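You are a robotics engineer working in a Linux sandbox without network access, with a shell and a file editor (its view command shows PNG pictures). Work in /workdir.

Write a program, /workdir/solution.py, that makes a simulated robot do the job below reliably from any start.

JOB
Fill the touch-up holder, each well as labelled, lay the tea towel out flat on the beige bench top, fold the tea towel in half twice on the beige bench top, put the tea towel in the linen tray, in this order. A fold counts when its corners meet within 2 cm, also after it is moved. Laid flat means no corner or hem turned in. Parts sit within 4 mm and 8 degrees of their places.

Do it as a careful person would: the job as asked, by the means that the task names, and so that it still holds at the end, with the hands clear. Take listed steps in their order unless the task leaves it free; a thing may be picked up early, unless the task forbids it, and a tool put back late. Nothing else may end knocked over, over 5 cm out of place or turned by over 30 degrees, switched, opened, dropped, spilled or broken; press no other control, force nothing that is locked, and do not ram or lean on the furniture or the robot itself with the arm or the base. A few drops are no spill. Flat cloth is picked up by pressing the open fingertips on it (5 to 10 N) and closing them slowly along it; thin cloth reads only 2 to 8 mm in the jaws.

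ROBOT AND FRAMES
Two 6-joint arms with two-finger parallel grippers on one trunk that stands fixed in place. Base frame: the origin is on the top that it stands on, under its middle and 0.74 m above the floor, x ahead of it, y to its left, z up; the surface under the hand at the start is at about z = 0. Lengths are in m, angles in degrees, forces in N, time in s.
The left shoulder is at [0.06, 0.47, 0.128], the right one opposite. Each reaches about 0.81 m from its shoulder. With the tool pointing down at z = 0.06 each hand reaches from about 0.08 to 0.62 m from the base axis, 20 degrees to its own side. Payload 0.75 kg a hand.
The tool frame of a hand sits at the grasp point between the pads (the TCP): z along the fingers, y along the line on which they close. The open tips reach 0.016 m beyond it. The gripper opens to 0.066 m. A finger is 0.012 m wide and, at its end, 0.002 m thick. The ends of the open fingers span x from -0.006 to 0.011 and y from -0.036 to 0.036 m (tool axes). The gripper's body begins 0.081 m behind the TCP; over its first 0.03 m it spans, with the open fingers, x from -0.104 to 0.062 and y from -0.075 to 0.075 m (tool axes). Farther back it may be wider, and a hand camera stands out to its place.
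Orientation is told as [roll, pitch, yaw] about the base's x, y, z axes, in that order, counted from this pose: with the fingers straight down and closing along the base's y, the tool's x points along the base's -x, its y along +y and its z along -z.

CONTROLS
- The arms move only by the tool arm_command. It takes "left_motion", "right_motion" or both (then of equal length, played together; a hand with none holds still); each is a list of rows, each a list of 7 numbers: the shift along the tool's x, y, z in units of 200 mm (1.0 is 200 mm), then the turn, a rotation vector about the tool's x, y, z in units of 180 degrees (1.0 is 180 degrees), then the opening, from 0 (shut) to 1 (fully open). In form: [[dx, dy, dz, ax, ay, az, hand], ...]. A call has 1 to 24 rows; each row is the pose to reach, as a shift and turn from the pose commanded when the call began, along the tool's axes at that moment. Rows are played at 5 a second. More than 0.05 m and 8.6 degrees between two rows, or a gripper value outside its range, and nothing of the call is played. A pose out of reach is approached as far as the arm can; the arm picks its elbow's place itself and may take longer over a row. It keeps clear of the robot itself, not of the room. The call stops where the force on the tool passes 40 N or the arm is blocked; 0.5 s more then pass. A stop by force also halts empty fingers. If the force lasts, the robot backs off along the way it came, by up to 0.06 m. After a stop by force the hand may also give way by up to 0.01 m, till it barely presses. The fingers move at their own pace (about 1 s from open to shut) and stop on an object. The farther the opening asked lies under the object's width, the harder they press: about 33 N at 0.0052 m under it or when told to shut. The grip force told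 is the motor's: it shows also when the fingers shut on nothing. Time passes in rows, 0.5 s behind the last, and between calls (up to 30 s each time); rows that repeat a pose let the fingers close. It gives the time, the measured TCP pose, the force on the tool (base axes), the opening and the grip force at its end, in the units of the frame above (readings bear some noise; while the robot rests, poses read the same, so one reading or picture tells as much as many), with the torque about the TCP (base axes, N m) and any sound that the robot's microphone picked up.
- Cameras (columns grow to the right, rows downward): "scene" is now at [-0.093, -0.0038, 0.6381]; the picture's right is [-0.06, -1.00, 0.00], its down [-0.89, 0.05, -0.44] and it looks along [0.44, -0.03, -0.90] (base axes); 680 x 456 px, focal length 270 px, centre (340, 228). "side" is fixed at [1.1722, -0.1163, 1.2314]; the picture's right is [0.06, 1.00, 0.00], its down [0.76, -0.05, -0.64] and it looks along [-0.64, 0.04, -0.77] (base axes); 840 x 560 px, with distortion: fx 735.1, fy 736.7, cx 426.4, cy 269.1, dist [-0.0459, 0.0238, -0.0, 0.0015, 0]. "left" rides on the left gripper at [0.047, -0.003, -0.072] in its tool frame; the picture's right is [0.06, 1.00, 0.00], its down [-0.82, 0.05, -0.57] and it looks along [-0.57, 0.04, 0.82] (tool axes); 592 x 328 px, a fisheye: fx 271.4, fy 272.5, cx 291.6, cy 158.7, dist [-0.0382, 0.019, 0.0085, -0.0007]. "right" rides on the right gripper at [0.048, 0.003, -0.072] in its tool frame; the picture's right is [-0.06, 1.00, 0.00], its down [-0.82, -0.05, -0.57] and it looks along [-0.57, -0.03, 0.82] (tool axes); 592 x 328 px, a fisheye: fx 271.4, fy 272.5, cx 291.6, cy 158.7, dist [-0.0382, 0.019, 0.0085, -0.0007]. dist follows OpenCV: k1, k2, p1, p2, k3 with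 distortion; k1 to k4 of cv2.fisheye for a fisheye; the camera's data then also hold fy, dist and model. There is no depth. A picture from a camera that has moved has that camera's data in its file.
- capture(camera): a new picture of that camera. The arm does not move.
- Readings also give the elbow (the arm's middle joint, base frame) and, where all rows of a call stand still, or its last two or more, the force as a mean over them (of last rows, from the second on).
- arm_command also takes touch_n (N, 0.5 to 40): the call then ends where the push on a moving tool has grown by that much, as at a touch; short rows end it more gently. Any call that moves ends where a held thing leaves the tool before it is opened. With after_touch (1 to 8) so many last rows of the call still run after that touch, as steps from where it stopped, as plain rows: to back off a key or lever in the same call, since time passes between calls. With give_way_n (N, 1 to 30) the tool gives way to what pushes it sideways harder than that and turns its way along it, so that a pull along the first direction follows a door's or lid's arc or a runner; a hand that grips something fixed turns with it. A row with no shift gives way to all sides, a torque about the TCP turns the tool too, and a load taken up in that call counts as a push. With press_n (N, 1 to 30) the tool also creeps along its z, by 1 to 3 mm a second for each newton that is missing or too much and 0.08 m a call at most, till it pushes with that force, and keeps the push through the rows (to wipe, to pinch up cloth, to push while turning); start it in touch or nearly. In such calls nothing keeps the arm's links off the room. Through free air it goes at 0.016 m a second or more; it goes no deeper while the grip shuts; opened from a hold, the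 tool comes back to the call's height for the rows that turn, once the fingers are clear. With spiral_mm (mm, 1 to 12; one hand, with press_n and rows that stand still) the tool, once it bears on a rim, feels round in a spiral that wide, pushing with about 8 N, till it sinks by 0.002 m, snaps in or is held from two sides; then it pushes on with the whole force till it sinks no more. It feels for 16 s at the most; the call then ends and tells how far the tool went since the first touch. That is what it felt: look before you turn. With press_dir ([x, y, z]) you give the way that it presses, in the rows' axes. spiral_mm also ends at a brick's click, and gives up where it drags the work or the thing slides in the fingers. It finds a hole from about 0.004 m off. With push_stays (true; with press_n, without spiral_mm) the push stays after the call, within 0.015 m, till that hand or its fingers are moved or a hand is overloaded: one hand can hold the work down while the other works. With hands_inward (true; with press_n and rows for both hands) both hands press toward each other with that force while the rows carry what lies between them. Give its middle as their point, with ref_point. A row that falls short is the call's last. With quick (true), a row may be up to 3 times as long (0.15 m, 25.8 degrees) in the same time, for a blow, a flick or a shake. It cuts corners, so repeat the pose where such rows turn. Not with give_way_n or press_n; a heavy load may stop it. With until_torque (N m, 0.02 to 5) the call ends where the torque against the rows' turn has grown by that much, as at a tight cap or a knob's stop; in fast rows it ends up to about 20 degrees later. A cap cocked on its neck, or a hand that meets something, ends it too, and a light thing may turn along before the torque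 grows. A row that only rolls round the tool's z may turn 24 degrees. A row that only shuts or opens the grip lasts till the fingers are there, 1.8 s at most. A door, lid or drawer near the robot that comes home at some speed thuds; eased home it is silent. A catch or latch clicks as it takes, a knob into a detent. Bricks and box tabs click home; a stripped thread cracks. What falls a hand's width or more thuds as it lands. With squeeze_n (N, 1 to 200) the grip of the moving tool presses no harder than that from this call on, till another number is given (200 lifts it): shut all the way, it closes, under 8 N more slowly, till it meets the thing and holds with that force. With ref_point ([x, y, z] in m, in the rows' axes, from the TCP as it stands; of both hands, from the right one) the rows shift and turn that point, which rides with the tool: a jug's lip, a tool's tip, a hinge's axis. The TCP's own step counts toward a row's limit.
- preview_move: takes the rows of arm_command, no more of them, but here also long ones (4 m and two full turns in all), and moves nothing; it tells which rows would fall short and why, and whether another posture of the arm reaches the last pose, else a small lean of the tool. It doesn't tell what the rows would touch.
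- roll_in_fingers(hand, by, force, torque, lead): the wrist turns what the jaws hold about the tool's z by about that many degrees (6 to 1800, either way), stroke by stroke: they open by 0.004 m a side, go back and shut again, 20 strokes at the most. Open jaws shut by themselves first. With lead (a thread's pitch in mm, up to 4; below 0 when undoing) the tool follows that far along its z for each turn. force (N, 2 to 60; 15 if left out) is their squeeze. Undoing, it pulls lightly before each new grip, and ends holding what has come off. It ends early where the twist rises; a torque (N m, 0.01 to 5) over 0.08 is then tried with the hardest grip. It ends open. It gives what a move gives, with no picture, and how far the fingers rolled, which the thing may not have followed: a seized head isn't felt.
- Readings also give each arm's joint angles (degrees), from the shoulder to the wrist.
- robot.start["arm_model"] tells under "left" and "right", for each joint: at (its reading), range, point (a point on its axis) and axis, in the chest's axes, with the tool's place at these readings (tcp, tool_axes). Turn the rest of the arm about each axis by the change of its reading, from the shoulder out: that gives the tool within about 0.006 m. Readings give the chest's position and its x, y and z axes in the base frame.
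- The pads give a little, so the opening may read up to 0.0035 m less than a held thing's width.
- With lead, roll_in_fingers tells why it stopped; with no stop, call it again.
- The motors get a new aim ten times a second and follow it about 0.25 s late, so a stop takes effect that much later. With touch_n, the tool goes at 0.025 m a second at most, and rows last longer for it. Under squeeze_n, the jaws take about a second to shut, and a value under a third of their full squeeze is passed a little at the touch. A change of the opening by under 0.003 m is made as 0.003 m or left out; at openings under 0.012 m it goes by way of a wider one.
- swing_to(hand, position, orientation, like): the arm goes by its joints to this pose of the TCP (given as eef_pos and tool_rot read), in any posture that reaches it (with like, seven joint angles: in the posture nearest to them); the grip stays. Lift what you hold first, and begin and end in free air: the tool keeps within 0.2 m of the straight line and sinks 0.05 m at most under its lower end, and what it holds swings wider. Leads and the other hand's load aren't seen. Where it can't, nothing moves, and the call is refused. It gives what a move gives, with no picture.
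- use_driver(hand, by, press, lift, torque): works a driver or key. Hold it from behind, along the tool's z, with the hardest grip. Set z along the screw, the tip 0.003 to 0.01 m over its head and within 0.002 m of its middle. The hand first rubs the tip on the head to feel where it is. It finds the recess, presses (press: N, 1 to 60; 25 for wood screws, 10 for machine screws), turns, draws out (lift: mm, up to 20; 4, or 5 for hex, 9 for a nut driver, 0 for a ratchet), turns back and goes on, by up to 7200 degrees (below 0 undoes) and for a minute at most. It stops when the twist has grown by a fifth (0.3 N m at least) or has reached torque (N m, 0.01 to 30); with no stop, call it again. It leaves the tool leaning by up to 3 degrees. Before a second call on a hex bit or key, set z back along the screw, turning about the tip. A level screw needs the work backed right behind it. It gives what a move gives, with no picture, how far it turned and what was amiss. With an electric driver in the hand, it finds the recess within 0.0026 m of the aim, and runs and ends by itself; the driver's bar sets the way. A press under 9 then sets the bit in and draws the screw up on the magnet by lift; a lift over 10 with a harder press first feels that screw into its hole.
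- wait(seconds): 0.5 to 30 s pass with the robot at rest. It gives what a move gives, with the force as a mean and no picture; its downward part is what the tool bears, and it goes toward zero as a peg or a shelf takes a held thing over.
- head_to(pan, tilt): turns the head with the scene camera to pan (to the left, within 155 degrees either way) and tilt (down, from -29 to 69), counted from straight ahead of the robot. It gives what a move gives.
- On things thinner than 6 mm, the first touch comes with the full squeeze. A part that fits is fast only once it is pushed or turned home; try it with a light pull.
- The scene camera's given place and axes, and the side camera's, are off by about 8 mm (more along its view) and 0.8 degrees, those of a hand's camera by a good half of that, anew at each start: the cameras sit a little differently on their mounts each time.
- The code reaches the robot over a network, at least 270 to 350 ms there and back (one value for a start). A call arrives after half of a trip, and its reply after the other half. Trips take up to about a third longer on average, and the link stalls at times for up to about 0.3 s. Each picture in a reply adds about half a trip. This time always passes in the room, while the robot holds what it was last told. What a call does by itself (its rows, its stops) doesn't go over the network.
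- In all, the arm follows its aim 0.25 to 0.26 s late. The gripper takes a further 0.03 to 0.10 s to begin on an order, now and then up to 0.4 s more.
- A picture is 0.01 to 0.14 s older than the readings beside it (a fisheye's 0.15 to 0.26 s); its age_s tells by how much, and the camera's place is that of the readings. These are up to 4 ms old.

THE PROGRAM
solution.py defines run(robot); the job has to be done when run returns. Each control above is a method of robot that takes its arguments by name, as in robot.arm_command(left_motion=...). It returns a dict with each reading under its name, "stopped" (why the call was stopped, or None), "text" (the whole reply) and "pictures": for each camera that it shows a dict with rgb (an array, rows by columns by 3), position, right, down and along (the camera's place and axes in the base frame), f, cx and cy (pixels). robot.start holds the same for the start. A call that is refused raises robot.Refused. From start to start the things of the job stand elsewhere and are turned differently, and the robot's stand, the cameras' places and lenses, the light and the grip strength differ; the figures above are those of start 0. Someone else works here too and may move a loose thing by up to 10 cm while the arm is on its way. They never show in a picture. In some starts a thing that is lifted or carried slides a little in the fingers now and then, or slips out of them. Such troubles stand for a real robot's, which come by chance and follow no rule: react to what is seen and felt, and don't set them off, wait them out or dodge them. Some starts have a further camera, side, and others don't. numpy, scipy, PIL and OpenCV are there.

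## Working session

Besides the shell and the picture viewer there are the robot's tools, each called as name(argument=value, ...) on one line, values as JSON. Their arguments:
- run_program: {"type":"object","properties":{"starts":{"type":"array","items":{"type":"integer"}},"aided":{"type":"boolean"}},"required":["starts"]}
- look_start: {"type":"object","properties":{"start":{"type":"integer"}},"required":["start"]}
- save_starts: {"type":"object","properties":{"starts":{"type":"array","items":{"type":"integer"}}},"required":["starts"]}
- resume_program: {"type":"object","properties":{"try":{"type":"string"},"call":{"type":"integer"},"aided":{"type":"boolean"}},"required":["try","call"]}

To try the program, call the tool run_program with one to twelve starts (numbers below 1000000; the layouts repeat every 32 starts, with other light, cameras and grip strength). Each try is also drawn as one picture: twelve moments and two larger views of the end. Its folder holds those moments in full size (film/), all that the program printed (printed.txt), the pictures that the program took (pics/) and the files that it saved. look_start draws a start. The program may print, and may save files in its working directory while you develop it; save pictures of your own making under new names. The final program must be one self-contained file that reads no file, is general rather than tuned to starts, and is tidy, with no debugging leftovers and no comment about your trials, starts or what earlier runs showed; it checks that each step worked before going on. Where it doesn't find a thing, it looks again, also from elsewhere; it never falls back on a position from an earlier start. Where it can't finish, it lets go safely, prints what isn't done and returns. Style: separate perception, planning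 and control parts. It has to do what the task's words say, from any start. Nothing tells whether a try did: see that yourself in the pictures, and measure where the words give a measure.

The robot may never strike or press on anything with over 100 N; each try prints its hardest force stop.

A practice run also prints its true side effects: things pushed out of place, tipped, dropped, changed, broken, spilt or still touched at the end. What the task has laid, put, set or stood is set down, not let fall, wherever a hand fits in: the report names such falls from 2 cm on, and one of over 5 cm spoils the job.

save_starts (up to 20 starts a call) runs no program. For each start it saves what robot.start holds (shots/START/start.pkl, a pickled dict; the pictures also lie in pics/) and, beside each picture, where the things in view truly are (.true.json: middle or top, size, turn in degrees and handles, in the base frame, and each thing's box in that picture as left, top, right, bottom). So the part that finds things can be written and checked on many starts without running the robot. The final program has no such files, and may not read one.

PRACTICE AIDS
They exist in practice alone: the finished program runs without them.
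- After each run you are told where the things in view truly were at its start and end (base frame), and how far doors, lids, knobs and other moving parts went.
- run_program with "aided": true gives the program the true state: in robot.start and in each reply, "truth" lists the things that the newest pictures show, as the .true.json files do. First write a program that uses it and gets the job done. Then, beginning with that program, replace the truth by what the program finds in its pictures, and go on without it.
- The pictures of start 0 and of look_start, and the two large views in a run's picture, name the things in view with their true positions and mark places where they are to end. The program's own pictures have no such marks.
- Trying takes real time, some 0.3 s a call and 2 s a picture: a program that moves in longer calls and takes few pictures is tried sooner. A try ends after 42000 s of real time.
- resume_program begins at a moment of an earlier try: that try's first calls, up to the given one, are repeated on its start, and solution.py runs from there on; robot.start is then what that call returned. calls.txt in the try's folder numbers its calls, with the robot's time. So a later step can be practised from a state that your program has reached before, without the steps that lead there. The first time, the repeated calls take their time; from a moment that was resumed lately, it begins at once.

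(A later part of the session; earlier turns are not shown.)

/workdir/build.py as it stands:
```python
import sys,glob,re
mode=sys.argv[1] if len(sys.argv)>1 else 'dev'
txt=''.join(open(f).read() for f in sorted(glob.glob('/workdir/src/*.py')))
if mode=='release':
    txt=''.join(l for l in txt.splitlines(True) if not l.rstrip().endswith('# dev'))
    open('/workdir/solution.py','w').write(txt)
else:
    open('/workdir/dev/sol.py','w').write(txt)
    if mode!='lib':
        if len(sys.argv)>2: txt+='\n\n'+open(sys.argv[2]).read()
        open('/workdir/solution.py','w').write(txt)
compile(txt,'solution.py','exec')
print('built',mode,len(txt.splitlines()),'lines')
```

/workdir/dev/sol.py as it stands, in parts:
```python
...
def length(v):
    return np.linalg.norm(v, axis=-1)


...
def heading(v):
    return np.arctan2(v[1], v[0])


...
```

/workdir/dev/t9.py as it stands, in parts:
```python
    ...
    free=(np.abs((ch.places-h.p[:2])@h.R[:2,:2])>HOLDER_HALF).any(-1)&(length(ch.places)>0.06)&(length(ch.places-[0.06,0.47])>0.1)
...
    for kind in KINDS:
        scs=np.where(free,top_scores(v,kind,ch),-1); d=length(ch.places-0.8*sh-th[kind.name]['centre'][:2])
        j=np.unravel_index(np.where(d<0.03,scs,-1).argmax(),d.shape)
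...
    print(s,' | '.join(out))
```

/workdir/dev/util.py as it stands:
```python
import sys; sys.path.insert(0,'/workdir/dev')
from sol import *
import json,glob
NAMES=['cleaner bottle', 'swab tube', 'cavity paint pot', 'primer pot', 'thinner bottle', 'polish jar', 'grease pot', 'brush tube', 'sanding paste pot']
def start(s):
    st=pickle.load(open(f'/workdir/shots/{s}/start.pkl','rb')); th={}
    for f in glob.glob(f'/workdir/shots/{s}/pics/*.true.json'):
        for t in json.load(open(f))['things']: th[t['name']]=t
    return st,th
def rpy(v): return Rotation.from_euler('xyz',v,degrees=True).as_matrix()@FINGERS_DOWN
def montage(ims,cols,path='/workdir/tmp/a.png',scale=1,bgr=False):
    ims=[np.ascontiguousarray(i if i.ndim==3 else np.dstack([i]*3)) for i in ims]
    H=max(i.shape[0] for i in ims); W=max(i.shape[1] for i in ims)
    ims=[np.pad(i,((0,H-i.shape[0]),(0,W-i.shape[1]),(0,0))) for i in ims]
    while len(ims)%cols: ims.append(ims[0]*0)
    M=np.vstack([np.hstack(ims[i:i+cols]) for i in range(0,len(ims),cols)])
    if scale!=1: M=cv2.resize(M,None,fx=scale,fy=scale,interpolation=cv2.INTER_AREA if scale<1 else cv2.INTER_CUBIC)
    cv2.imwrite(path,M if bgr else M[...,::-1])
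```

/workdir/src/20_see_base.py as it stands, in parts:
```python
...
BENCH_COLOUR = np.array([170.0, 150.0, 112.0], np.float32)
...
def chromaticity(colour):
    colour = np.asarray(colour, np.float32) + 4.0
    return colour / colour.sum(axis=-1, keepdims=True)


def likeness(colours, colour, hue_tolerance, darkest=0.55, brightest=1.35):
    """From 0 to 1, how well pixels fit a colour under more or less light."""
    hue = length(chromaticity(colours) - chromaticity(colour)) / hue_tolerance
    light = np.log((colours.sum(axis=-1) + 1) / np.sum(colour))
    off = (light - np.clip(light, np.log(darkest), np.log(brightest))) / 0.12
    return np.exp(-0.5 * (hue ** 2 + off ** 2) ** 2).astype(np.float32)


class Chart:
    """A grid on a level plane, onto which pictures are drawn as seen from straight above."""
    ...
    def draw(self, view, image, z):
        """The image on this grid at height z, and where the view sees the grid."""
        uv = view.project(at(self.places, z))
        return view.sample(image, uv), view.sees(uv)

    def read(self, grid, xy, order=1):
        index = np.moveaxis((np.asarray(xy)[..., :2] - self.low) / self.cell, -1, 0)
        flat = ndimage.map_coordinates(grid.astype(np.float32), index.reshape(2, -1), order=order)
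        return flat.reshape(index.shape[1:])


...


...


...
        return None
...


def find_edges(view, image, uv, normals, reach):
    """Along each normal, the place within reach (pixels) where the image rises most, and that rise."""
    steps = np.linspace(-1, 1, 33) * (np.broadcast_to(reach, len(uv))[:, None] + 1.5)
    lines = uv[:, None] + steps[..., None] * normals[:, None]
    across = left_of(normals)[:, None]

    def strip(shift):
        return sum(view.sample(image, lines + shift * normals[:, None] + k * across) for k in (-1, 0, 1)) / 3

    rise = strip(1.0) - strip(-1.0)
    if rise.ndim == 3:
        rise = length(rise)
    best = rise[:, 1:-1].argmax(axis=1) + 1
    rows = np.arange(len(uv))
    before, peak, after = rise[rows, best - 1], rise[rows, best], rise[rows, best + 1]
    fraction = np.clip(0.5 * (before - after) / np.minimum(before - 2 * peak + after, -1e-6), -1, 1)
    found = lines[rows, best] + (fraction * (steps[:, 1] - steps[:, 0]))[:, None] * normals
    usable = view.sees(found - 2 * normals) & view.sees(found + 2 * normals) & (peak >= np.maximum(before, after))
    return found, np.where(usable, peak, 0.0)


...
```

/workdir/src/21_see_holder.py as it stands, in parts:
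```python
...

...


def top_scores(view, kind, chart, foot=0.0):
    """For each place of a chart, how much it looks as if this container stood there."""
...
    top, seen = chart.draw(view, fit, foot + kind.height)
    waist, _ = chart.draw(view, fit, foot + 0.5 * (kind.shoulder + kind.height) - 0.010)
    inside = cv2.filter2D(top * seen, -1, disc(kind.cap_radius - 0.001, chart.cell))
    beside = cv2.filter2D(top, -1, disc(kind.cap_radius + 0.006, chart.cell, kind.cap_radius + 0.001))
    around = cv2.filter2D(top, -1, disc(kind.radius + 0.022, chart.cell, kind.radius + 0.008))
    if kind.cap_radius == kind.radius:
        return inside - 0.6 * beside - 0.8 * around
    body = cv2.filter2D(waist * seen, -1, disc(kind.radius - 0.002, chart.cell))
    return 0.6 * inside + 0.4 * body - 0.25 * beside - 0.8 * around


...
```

```bash
cd /workdir; python3 - <<'E'
s=open('src/20_see_base.py').read()
s=s.replace('''def find_edges(view''','''def blue_tint(colours):
    """How blue pixels are, and how far that blue tends from cyan (0) to violet (1)."""
    r, g, b = np.moveaxis(chromaticity(colours), -1, 0)
    return b - r, (b - g) / np.maximum(b - r, 0.02)


def largest_patch(mask):
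    labels, count = ndimage.label(mask)
    if count == 0:
        return np.zeros(mask.shape, bool)
    return labels == np.bincount(labels[labels > 0]).argmax()


def find_bench(view):
    """The bench top's far edge (x) and its left edge (y), from the head camera."""
    chart = Chart((-0.1, -0.4), (0.9, 0.9), 0.005)
    beige, seen = chart.draw(view, likeness(view.colour, BENCH_COLOUR, 0.022, 0.68, 1.5), 0.0)
    top = largest_patch(ndimage.binary_opening((beige > 0.5) & seen, iterations=1))
    if top.sum() < 2000:
        return None
    x, y = chart.places[..., 0], chart.places[..., 1]
    far = np.where(top, x, -np.inf).max(axis=0)
    left = np.where(top, y, -np.inf).max(axis=1)
    return np.percentile(far[np.isfinite(far)], 70), np.percentile(left[np.isfinite(left)], 80)


def find_edges(view''')
open('src/20_see_base.py','w').write(s)
s=open('src/21_see_holder.py').read()
s=s.replace('''    fit = likeness(view.colour, kind.colour, kind.hue_tolerance, *kind.light)
    top, seen''','''    fit = coloured_like(view, kind)
    top, seen''')
s=s.replace('''def top_scores(''','''def coloured_like(view, kind):
    """An image of how well each pixel fits the container's colour; the towel's blue is more cyan."""
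    blue, violet = blue_tint(view.colour)
    return likeness(view.colour, kind.colour, kind.hue_tolerance, *kind.light) * ((blue < 0.06) | (violet > 0.51))


def top_scores(''')
open('src/21_see_holder.py','w').write(s)
s=open('dev/t9.py').read()
s=s.replace("    out=[]\n","    far,left=find_bench(v); free&=(ch.places[...,0]<far)&(ch.places[...,1]<left); bt=th['beige bench top']['top']\n    out=['%d %d'%((far-bt[0]-0.34)*1000,(left-bt[1]-0.695)*1000)]; sh=h.p[:2]-hc if abs(heading(h.R[:,0]))<1 else 0\n").replace("d=length(ch.places-th[kind.name]['centre'][:2])","d=length(ch.places-0.8*sh-th[kind.name]['centre'][:2])")
s=s.replace("out.append('%.2f/%.2f%s'%(scs[j],scs[d>0.04].max(),'*' if scs[j]<scs[d>0.04].max() else ' ')+'%2d'%(d[j]*1000))","o=np.where(d>0.04,scs,-1); jo=np.unravel_index(o.argmax(),d.shape)\n        if scs[j]-o[jo]<0.2: out.append('%s %.2f/%.2f'%(kind.name[:5],scs[j],o[jo])+' at %.2f %.2f'%tuple(ch.places[jo]))").replace(",'%.1f %.1f'%(t1,time.time()-t)","").replace("'h %.2f'%sc,(h.p[:2]-hc)*1000,round(np.degrees(heading(h.R[:,0]))),","")
open('dev/t9.py','w').write(s)
E
python3 build.py lib; python3 dev/t9.py
```

```text
built lib 659 lines
0 34 45 | thinn 0.61/0.43 at 0.35 0.18
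1 144 9
2 134 204
3 180 275 | thinn 0.54/0.38 at 0.12 0.32
4 205 15
5 134 275 | clean 0.72/0.55 at 0.21 0.21 | thinn 0.40/0.40 at 0.38 0.64
6 135 -10
7 144 194 | clean 0.57/0.60 at 0.25 0.35 | thinn 0.41/0.39 at 0.18 0.37
8 88 20 | clean 0.65/0.50 at 0.21 0.28 | thinn 0.58/0.51 at 0.23 0.22
9 159 275 | thinn 0.55/0.51 at 0.19 0.38
10 60 29 | clean 0.71/0.51 at 0.26 0.20
11 -39 -15
12 134 -15
13 55 59
14 100 225 | clean 0.60/0.62 at 0.25 0.34
15 149 265 | thinn 0.59/0.54 at 0.21 0.26
16 130 -5 | clean 0.54/0.58 at 0.28 0.38 | thinn 0.43/0.40 at 0.17 0.41
17 59 79 | clean 0.66/0.56 at 0.22 0.24 | swab  0.66/0.46 at 0.30 0.38 | thinn 0.56/0.53 at 0.14 0.31
18 115 150 | clean 0.59/0.64 at 0.35 0.32 | thinn 0.52/0.50 at 0.14 0.32
19 81 75
20 19 -24
21 39 89 | thinn 0.58/0.48 at 0.03 0.12
22 -4 9 | clean 0.65/0.59 at 0.27 0.26 | thinn 0.54/0.50 at 0.24 0.40
23 65 69 | clean 0.58/0.54 at 0.24 0.36
24 105 -19 | clean 0.61/0.49 at 0.20 0.27 | thinn 0.57/0.47 at 0.20 0.22
25 75 69 | sandi -0.00/0.02 at 0.20 0.36
26 70 89
27 169 179
28 175 210 | clean 0.62/0.56 at 0.16 0.36
29 139 210 | thinn 0.55/0.49 at 0.29 0.24
30 144 125 | clean 0.63/0.58 at 0.21 0.39 | thinn 0.60/0.46 at 0.10 0.30
31 200 275 | clean 0.58/0.66 at 0.25 0.42
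```

```bash
cd /workdir && ls -la . src dev runs tmp && cat build.py && cat src/00_head.py src/10_geometry.py
```

```text
.:
total 44
drwxr-xr-x  9 agent agent 4096 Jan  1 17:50 .
drwxr-xr-x 22 root  root  4096 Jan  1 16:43 ..
-rw-r--r--  1 agent agent  569 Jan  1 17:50 build.py
drwxr-xr-x  3 agent agent 4096 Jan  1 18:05 dev
drwxr-xr-x  2 agent agent 4096 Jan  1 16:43 pics
drwxr-xr-x  7 agent agent 4096 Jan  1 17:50 runs
drwxr-xr-x 34 agent agent 4096 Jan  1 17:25 shots
-rw-r--r--  1 agent agent 1682 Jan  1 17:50 solution.py
drwxr-xr-x  2 agent agent 4096 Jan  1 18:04 src
drwxr-xr-x  3 agent agent 4096 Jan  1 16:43 start0
drwxr-xr-x  2 agent agent 4096 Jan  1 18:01 tmp

dev:
total 72
drwxr-xr-x 3 agent agent  4096 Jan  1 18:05 .
drwxr-xr-x 9 agent agent  4096 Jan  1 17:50 ..
drwxr-xr-x 2 agent agent  4096 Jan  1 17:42 __pycache__
-rw-r--r-- 1 agent agent  1584 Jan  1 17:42 base.py
-rw-r--r-- 1 agent agent  1660 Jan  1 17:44 cam.py
-rw-r--r-- 1 agent agent 29273 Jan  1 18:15 sol.py
-rw-r--r-- 1 agent agent   787 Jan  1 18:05 t10.py
-rw-r--r-- 1 agent agent   596 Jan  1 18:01 t7.py
-rw-r--r-- 1 agent agent  1951 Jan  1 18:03 t8.py
-rw-r--r-- 1 agent agent  1307 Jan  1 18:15 t9.py
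-rw-r--r-- 1 agent agent  1126 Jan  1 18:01 util.py

runs:
total 28
drwxr-xr-x 7 agent agent 4096 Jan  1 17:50 .
drwxr-xr-x 9 agent agent 4096 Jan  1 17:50 ..
drwxr-xr-x 4 agent agent 4096 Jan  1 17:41 003_start0
drwxr-xr-x 4 agent agent 4096 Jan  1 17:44 004_start1
drwxr-xr-x 4 agent agent 4096 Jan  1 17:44 004_start3
drwxr-xr-x 4 agent agent 4096 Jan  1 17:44 004_start6
drwxr-xr-x 4 agent agent 4096 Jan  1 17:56 005_start14

src:
total 48
drwxr-xr-x 2 agent agent  4096 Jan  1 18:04 .
drwxr-xr-x 9 agent agent  4096 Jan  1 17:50 ..
-rw-r--r-- 1 agent agent  1102 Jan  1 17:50 00_head.py
-rw-r--r-- 1 agent agent  8428 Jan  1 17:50 10_geometry.py
-rw-r--r-- 1 agent agent 10152 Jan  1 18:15 20_see_base.py
-rw-r--r-- 1 agent agent  9591 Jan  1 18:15 21_see_holder.py

tmp:
total 14156
drwxr-xr-x 2 agent agent    4096 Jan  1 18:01 .
drwxr-xr-x 9 agent agent    4096 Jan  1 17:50 ..
-rw-r--r-- 1 agent agent  892410 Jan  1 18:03 a.png
-rw-r--r-- 1 agent agent  762746 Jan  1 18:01 b.png
-rw-r--r-- 1 agent agent  466660 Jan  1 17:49 cal.pkl
-rw-r--r-- 1 agent agent 1487958 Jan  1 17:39 h.png
-rw-r--r-- 1 agent agent 2663215 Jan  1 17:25 m0.png
-rw-r--r-- 1 agent agent 2673703 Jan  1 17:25 m1.png
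-rw-r--r-- 1 agent agent 2747429 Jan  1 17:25 m2.png
-rw-r--r-- 1 agent agent 2747981 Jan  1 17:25 m3.png
-rw-r--r-- 1 agent agent     409 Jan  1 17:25 mont.py
-rw-r--r-- 1 agent agent     472 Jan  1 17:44 t1.py
-rw-r--r-- 1 agent agent    4844 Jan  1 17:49 t2.py
-rw-r--r-- 1 agent agent     725 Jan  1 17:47 t3.py
-rw-r--r-- 1 agent agent    2076 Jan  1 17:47 t4.py
-rw-r--r-- 1 agent agent    1754 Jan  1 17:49 t5.py
-rw-r--r-- 1 agent agent    3398 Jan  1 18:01 t6.py
import sys,glob,re
mode=sys.argv[1] if len(sys.argv)>1 else 'dev'
txt=''.join(open(f).read() for f in sorted(glob.glob('/workdir/src/*.py')))
if mode=='release':
    txt=''.join(l for l in txt.splitlines(True) if not l.rstrip().endswith('# dev'))
    open('/workdir/solution.py','w').write(txt)
else:
    open('/workdir/dev/sol.py','w').write(txt)
    if mode!='lib':
        if len(sys.argv)>2: txt+='\n\n'+open(sys.argv[2]).read()
        open('/workdir/solution.py','w').write(txt)
compile(txt,'solution.py','exec')
print('built',mode,len(txt.splitlines()),'lines')
"""Fill the touch-up holder, lay the tea towel flat, fold it twice and put it in the linen tray.

The file has five parts: geometry, perception, planning, control and the job itself.
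Lengths are in metres and angles in radians unless a name or a call says degrees.
"""
import itertools
from collections import namedtuple

import cv2
import numpy as np
from scipy import ndimage
from scipy.optimize import least_squares
from scipy.spatial.transform import Rotation
import os, pickle, sys, time  # dev
np.set_printoptions(suppress=True, precision=4, linewidth=200)  # dev
DEV = dict(n=0, t=0.0, f=None, calls=0, robot=None)  # dev
def log(*a):  # dev
    if DEV['f'] is None: DEV['f'] = open('log.txt', 'a') if DEV['robot'] else sys.stdout  # dev
    print('[%d %.0f]' % (DEV['calls'], DEV['t']), *a, file=DEV['f'], flush=True)  # dev
def dump(name, obj):  # dev
    if DEV['robot']: pickle.dump(obj, open('d%04d_%s.pkl' % (DEV['calls'], name), 'wb'))  # dev
def show(name, rgb):  # dev
    if DEV['robot']: cv2.imwrite('v%04d_%s.jpg' % (DEV['calls'], name), np.ascontiguousarray(rgb[..., ::-1]))  # dev


# ======================================================================================
# Geometry: poses, the arms' kinematics and the cameras
# ======================================================================================

UP = np.array([0.0, 0.0, 1.0])
FINGERS_DOWN = np.diag([-1.0, 1.0, -1.0])
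FULL_GAP = 0.066
TIP_LENGTH = 0.016

Pose = namedtuple("Pose", "p R")


def unit(v):
    v = np.asarray(v, float)
    return v / np.maximum(np.linalg.norm(v, axis=-1, keepdims=True), 1e-12)


def length(v):
    return np.linalg.norm(v, axis=-1)


def at(xy, z):
    """Points at height z over the given places."""
    xy = np.asarray(xy, float)[..., :2]
    return np.concatenate([xy, np.broadcast_to(z, xy.shape[:-1])[..., None]], axis=-1)


def heading(v):
    return np.arctan2(v[1], v[0])


def direction(angle):
    return np.stack([np.cos(angle), np.sin(angle)], axis=-1)


def left_of(v):
    return np.stack([-v[..., 1], v[..., 0]], axis=-1)


def wrap(angle, period=2 * np.pi):
    return (angle + period / 2) % period - period / 2


def turn(vector):
    return Rotation.from_rotvec(vector).as_matrix()


def turn_between(a, b):
    """The rotation vector, in base axes, that takes orientation a to orientation b."""
    return Rotation.from_matrix(b @ a.T).as_rotvec()


def about_y(a):
    c, s = np.cos(a), np.sin(a)
    return np.array([[c, 0, s], [0, 1, 0], [-s, 0, c]])


def about_z(a):
    c, s = np.cos(a), np.sin(a)
    return np.array([[c, -s, 0], [s, c, 0], [0, 0, 1]])


def pointing_down(yaw, lean=0.0, lean_heading=None):
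    """A tool orientation: fingers down, then leant so that they point toward lean_heading."""
    toward = yaw if lean_heading is None else lean_heading
    axis = np.array([np.sin(toward), -np.cos(toward), 0.0])
    return turn(axis * lean) @ about_z(yaw) @ FINGERS_DOWN


def blend(a, b, t):
    return Pose(a.p + t * (b.p - a.p), turn(t * turn_between(a.R, b.R)) @ a.R)


def compose(a, b):
    return Pose(a.p + a.R @ b.p, a.R @ b.R)


def relative(a, b):
    """Pose b as seen from pose a."""
    return Pose(a.R.T @ (b.p - a.p), a.R.T @ b.R)


def nudged(pose, shift_and_turn):
    return Pose(pose.p + shift_and_turn[:3], turn(shift_and_turn[3:]) @ pose.R)


class Kinematics:
    """One arm's joints, and the fixed errors between its readings and its true pose."""

    UPPER_ARM = np.array([0.06, 0.0, 0.30])
    FOREARM = 0.30
    HAND = 0.20
    LIMITS = np.radians([[-175, 175], [-104, 70], [2, 178], [-175, 175], [-105, 126], [-175, 175]])

    def __init__(self, side):
        self.mirror = 1.0 if side == "right" else -1.0
        self.shoulder = np.array([0.06, -0.47 * self.mirror, 0.128])
        self.joint_errors = np.zeros(6)
        self.mount_error = np.zeros(6)

    def from_readings(self, degrees):
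        m = self.mirror
        return np.radians(np.delete(degrees, 2)) * [m, 1, 1, m, 1, m]

    def links(self, q):
        """The elbow, the wrist and the tool pose."""
        waist = about_z(q[0])
        elbow = self.shoulder + waist @ about_y(q[1]) @ self.UPPER_ARM
        forearm = waist @ about_y(q[1] + q[2])
        wrist = elbow + self.FOREARM * forearm[:, 2]
        R = forearm @ about_z(q[3]) @ about_y(q[4]) @ about_z(q[5])
        return elbow, wrist, Pose(wrist + self.HAND * R[:, 2], R)

    def forward(self, q):
        return self.links(q)[2]

    def inverse(self, pose):
        """The elbow-up joints for a pose; a pose beyond reach gives the stretched arm."""
        d = pose.p - self.HAND * pose.R[:, 2] - self.shoulder
        upper, fore, span = length(self.UPPER_ARM), self.FOREARM, length(d)
        crank = np.arctan2(self.UPPER_ARM[0], self.UPPER_ARM[2])
        inner = np.arccos(np.clip((upper ** 2 + span ** 2 - fore ** 2) / (2 * upper * span), -1, 1))
        bend = np.arccos(np.clip((span ** 2 - upper ** 2 - fore ** 2) / (2 * upper * fore), -1, 1))
        q = np.zeros(6)
        q[:3] = heading(d), np.arctan2(length(d[:2]), d[2]) - inner - crank, bend + crank
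        w = (about_z(q[0]) @ about_y(q[1] + q[2])).T @ pose.R
        q[3:] = np.arctan2(w[1, 2], w[0, 2]), np.arccos(np.clip(w[2, 2], -1, 1)), np.arctan2(w[2, 1], -w[2, 0])
        return q

    def margin(self, pose):
        """How far the pose keeps the joints from their limits and from stretched postures."""
        q = self.inverse(pose)
        low, high = self.LIMITS.T
        stretched = q[2] - np.radians(26)
        straight_wrist = q[4] - np.radians(15)
        rolled = np.radians(100) - abs(q[3])
        return min((q - low).min(), (high - q).min(), stretched, straight_wrist, rolled)

    def _shifted(self, pose, q, errors):
        a, b = self.forward(q), self.forward(q + errors)
        return Pose(pose.p + b.p - a.p, b.R @ a.R.T @ pose.R)

    def true_pose(self, read, q):
        return self._shifted(read, q, self.joint_errors)

    def read_pose(self, true):
        """The reading that the arm shows when the tool truly is at this pose."""
        return self._shifted(true, self.inverse(true), -self.joint_errors)

    def camera_mount(self, given):
        """The hand camera's true pose in the tool frame."""
        return nudged(given, self.mount_error)


class View:
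    """A picture with the lens and the pose of the camera that took it."""

    def __init__(self, picture):
        self.rgb = np.asarray(picture["rgb"])
        u, _, v = np.linalg.svd(np.array([picture["right"], picture["down"], picture["along"]], float).T)
        self.given = self.pose = Pose(np.array(picture["position"], float), u @ v)
        self.focal = np.array([picture["f"], picture.get("fy", picture["f"])], float)
        self.centre = np.array([picture["cx"], picture["cy"]], float)
        self.fisheye = np.array(picture["dist"], float) if picture.get("model") == "fisheye" else None
        self.blocked = np.zeros(self.rgb.shape[:2], np.uint8)
        if self.fisheye is not None:
            rows, cols = np.indices(self.blocked.shape)
            self.blocked[np.hypot(cols - self.centre[0], rows - self.centre[1]) > 0.48 * self.rgb.shape[1]] = 1

    def _bend(self, angle):
        return 1 + np.polyval(np.append(self.fisheye[::-1], 0.0), angle ** 2)

    def pixels(self, local):
        if self.fisheye is None:
            return local[..., :2] / np.maximum(local[..., 2:], 1e-3) * self.focal + self.centre
        radius = np.maximum(length(local[..., :2]), 1e-9)
        angle = np.minimum(np.arctan2(radius, local[..., 2]), 1.5)
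        return local[..., :2] * (angle * self._bend(angle) / radius)[..., None] * self.focal + self.centre

    def project(self, points):
        return self.pixels((np.asarray(points, float) - self.pose.p) @ self.pose.R)

    def local_rays(self, uv):
        m = (np.asarray(uv, float) - self.centre) / self.focal
        if self.fisheye is None:
            return unit(at(m, 1.0))
        angle = bent = np.maximum(length(m), 1e-9)
        for _ in range(8):
            angle = bent / self._bend(angle)
        return at(m * (np.sin(angle) / bent)[..., None], np.cos(angle))

    def rays(self, uv):
        return self.local_rays(uv) @ self.pose.R.T

    def on_level(self, uv, z):
        """Where the rays through these pixels meet the level plane at height z."""
        rays = self.rays(uv)
        return self.pose.p + rays * ((z - self.pose.p[2]) / np.minimum(rays[..., 2], -1e-3))[..., None]

    def sample(self, image, uv, outside=0.0):
        """Values of an image of this view's size at pixel positions of any shape."""
        uv = np.asarray(uv, np.float32)
        flat = uv.reshape(-1, 2)
        grid = np.resize(flat, (len(flat) // 1024 + 1, 1024, 2))
        values = cv2.remap(image, grid, None, cv2.INTER_LINEAR, borderValue=(outside,) * 4)
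        return values.reshape((-1,) + image.shape[2:])[:len(flat)].reshape(uv.shape[:-1] + image.shape[2:])

    def sees(self, uv):
        return self.sample(self.blocked.astype(np.float32), uv, outside=1.0) < 0.01

    def outline_of(self, points):
        """A mask of the convex body that these points span."""
        mask = np.zeros_like(self.blocked)
        points = np.asarray(points, float).reshape(-1, 3)
        points = points[(points - self.pose.p) @ self.pose.R[:, 2] > 0.005]
        if len(points) > 2:
            hull = cv2.convexHull(np.round(np.clip(self.project(points), -2000, 2000) * 8).astype(np.int32))
            cv2.fillConvexPoly(mask, hull, 1, shift=3)
        return mask
```

```bash
cd /workdir && cat src/20_see_base.py
```

```text
# ======================================================================================
# Perception: colours, edges and the robot's own body
# ======================================================================================

BENCH_COLOUR = np.array([170.0, 150.0, 112.0], np.float32)
POST_RADIUS = 0.035
FOOT_RADIUS = 0.11


def ring(radius, z, count=16):
    return at(radius * direction(np.arange(count) * 2 * np.pi / count), z)


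def box(x, y, z):
    return np.array(list(itertools.product(x, y, z)), float)


def finger_parts(gap):
    """Convex parts of the two fingers, as points in the tool frame."""
    sections = [(0.016, -0.003, 0.010, 0.003), (-0.025, -0.016, 0.017, 0.021),
                (-0.045, -0.021, 0.024, 0.040), (-0.081, -0.026, 0.028, 0.044)]
    parts = []
    for side in (-1, 1):
        cuts = [box((x0, x1), (side * gap / 2, side * (gap / 2 + thick)), (z,)) for z, x0, x1, thick in sections]
        parts += [np.vstack(pair) for pair in zip(cuts, cuts[1:])]
    return parts


def hand_parts():
    """Convex parts of the hand behind the fingers: its body, its camera and the wrist."""
    return [box((-0.104, 0.062), (-0.03, 0.03), (-0.081, -0.135)),
            box((-0.035, 0.035), (-0.078, 0.078), (-0.081, -0.135)),
            box((0.030, 0.070), (-0.022, 0.022), (-0.062, -0.10)),
            box((-0.04, 0.04), (-0.04, 0.04), (-0.135, -0.23))]


def placed(pose, points):
    return pose.p + np.asarray(points) @ pose.R.T


def arm_parts(kinematics, joints, gap):
    """Convex parts of an arm from its shoulder outward, in the base frame."""
    elbow, wrist, tool = kinematics.links(joints)
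    ball = np.vstack([ring(1.0, 0.0, 8), ring(0.7, 0.7, 8), ring(0.7, -0.7, 8), [UP, -UP]])
    links = [np.vstack([kinematics.shoulder + 0.05 * ball, elbow + 0.055 * ball]),
             np.vstack([elbow + 0.05 * ball, wrist + 0.045 * ball])]
    return links + [placed(tool, part) for part in hand_parts() + finger_parts(gap)]


def foot_parts(kinematics):
    foot = at(kinematics.shoulder, 0.0)
    return [foot + ring(FOOT_RADIUS, 0.01), foot + np.vstack([ring(0.075, 0.0), ring(0.07, 0.16)])]


def block(view, parts, margin=2):
    """Marks these convex bodies, grown by a margin in pixels, as hiding what lies behind."""
    mask = np.zeros_like(view.blocked)
    for part in parts:
        mask |= view.outline_of(part)
    view.blocked |= cv2.dilate(mask, np.ones((2 * margin + 1,) * 2, np.uint8))


def bench_colour_in(view):
    """The bench top's colour in this picture, or None where too little of it shows."""
    rows, cols = np.mgrid[:view.rgb.shape[0]:4, :view.rgb.shape[1]:4]
    spot = view.on_level(np.stack([cols, rows], -1), 0.0)
    colour = view.rgb[rows, cols].astype(np.float32)
    r, g, b = np.moveaxis(colour, -1, 0)
    on_bench = (spot[..., 0] > -0.03) & (spot[..., 0] < 0.55) & (np.abs(spot[..., 1] + 0.05) < 0.55)
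    beige = (g > 0.8 * r) & (g < 1.02 * r) & (b > 0.5 * r) & (b < 0.9 * g) & (r > 70)
    good = on_bench & beige & (view.blocked[rows, cols] == 0)
    if good.sum() < 150:
        return None
    lit = colour[good][r[good] >= np.percentile(r[good], 30)]
    return np.median(lit, axis=0)


def balance(view, bench):
    """Gives the view its colours as they would be if the bench had its standard colour."""
    view.colour = cv2.GaussianBlur(view.rgb.astype(np.float32), (0, 0), 0.6) * (BENCH_COLOUR / bench)


def chromaticity(colour):
    colour = np.asarray(colour, np.float32) + 4.0
    return colour / colour.sum(axis=-1, keepdims=True)


def likeness(colours, colour, hue_tolerance, darkest=0.55, brightest=1.35):
    """From 0 to 1, how well pixels fit a colour under more or less light."""
    hue = length(chromaticity(colours) - chromaticity(colour)) / hue_tolerance
    light = np.log((colours.sum(axis=-1) + 1) / np.sum(colour))
    off = (light - np.clip(light, np.log(darkest), np.log(brightest))) / 0.12
    return np.exp(-0.5 * (hue ** 2 + off ** 2) ** 2).astype(np.float32)


class Chart:
    """A grid on a level plane, onto which pictures are drawn as seen from straight above."""

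    def __init__(self, low, high, cell):
        self.low, self.cell = np.asarray(low, float)[:2], cell
        self.shape = tuple(np.round((np.asarray(high)[:2] - self.low) / cell).astype(int) + 1)
        self.places = self.low + cell * np.stack(np.indices(self.shape), axis=-1)

    @classmethod
    def around(cls, centre, reach, cell):
        reach = cell * np.ceil(reach / cell)
        return cls(np.asarray(centre)[:2] - reach, np.asarray(centre)[:2] + reach, cell)

    def draw(self, view, image, z):
        """The image on this grid at height z, and where the view sees the grid."""
        uv = view.project(at(self.places, z))
        return view.sample(image, uv), view.sees(uv)

    def read(self, grid, xy, order=1):
        index = np.moveaxis((np.asarray(xy)[..., :2] - self.low) / self.cell, -1, 0)
        flat = ndimage.map_coordinates(grid.astype(np.float32), index.reshape(2, -1), order=order)
        return flat.reshape(index.shape[1:])


def blue_tint(colours):
    """How blue pixels are, and how far that blue tends from cyan (0) to violet (1)."""
    r, g, b = np.moveaxis(chromaticity(colours), -1, 0)
    return b - r, (b - g) / np.maximum(b - r, 0.02)


def largest_patch(mask):
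    labels, count = ndimage.label(mask)
    if count == 0:
        return np.zeros(mask.shape, bool)
    return labels == np.bincount(labels[labels > 0]).argmax()


def find_bench(view):
    """The bench top's far edge (x) and its left edge (y), from the head camera."""
    chart = Chart((-0.1, -0.4), (0.9, 0.9), 0.005)
    beige, seen = chart.draw(view, likeness(view.colour, BENCH_COLOUR, 0.022, 0.68, 1.5), 0.0)
    top = largest_patch(ndimage.binary_opening((beige > 0.5) & seen, iterations=1))
    if top.sum() < 2000:
        return None
    x, y = chart.places[..., 0], chart.places[..., 1]
    far = np.where(top, x, -np.inf).max(axis=0)
    left = np.where(top, y, -np.inf).max(axis=1)
    return np.percentile(far[np.isfinite(far)], 70), np.percentile(left[np.isfinite(left)], 80)


def find_edges(view, image, uv, normals, reach):
    """Along each normal, the place within reach (pixels) where the image rises most, and that rise."""
    steps = np.linspace(-1, 1, 33) * (np.broadcast_to(reach, len(uv))[:, None] + 1.5)
    lines = uv[:, None] + steps[..., None] * normals[:, None]
    across = left_of(normals)[:, None]

    def strip(shift):
        return sum(view.sample(image, lines + shift * normals[:, None] + k * across) for k in (-1, 0, 1)) / 3

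    rise = strip(1.0) - strip(-1.0)
    if rise.ndim == 3:
        rise = length(rise)
    best = rise[:, 1:-1].argmax(axis=1) + 1
    rows = np.arange(len(uv))
    before, peak, after = rise[rows, best - 1], rise[rows, best], rise[rows, best + 1]
    fraction = np.clip(0.5 * (before - after) / np.minimum(before - 2 * peak + after, -1e-6), -1, 1)
    found = lines[rows, best] + (fraction * (steps[:, 1] - steps[:, 0]))[:, None] * normals
    usable = view.sees(found - 2 * normals) & view.sees(found + 2 * normals) & (peak >= np.maximum(before, after))
    return found, np.where(usable, peak, 0.0)


def fit_edges(view, image, model, spread, reaches, least_rise):
    """Fits a model's edges to a picture.

    model(x) gives pixel positions and the unit normals along which the image rises; spread is how far
    each parameter is expected to be from zero. Returns x and, for each edge point, whether it fits.
    """
    spread = np.asarray(spread, float)
    x = np.zeros(len(spread))
    for reach in reaches:
        uv, normals = model(x)
        found, rise = find_edges(view, image, uv, normals, reach)
        weight = np.clip(rise / least_rise - 1, 0, 1)
        slopes = np.stack([((model(x + 0.01 * step)[0] - uv) * normals).sum(1) / 0.01
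                           for step in np.diag(spread)], axis=1)
        miss = ((found - uv) * normals).sum(1)
        move, scale = np.zeros(len(x)), max(0.5, 0.3 * reach)
        for _ in range(8):
            w = 0.3 * weight / (scale ** 2 + (miss - slopes @ move) ** 2)
            move = np.linalg.solve(slopes.T @ (slopes * w[:, None]) + np.eye(len(x)),
                                   slopes.T @ (w * miss) - x / spread)
        x = x + move * spread
    return x, (weight > 0) & (np.abs(miss - slopes @ move) < 1.2)


def fingertip_edges(gap):
    """Points on the fingertips' outlines in the tool frame, and for each a point just further on."""
    points, onward = [], []
    for side in (-1, 1):
        def corner(x, thick, z):
            return np.array([x, side * (gap / 2 + thick), z])
        for a, b, count in ((corner(0.009, 0, 0.016), corner(-0.001, 0, 0.016), 6),
                            (corner(0.015, 0.0147, -0.015), corner(0.009, 0.0009, 0.016), 14),
                            (corner(-0.001, 0, 0.016), corner(-0.0147, 0.0034, -0.025), 14)):
            line = a + np.linspace(0.15, 0.85, count)[:, None] * (b - a)
            points.append(line)
            onward.append(line - side * 0.001 * unit(b - a))
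    return np.vstack(points), np.vstack(onward)


def camera_mount_error(view, given_mount, gap):
    """How far a hand camera sits from its given place, from where the open fingertips show."""
    points, onward = fingertip_edges(gap)
    shade = np.log(cv2.GaussianBlur(view.rgb.astype(np.float32).mean(axis=2), (0, 0), 0.8) + 10)

    def edges(error):
        mount = nudged(given_mount, error)
        uv, ahead = (view.pixels((p - mount.p) @ mount.R) for p in (points, onward))
        return uv, -left_of(unit(ahead - uv))

    shifts = box(*[np.arange(-0.014, 0.0141, 0.001)] * 3)
    uv = view.pixels((points - given_mount.p - shifts[:, None]) @ given_mount.R)
    normals = edges(np.zeros(6))[1]
    rise = view.sample(shade, uv + 3 * normals) - view.sample(shade, uv - 3 * normals)
    rough = np.append(shifts[np.clip(rise, -0.5, 0.5).mean(axis=1).argmax()], np.zeros(3))
    light = np.exp(shade)
    fine, fits = fit_edges(view, light, lambda x: edges(rough + x), [0.004] * 3 + [0.003] * 3, (4, 3, 2), 6.0)
    return rough + fine if fits.mean() > 0.6 else None
```

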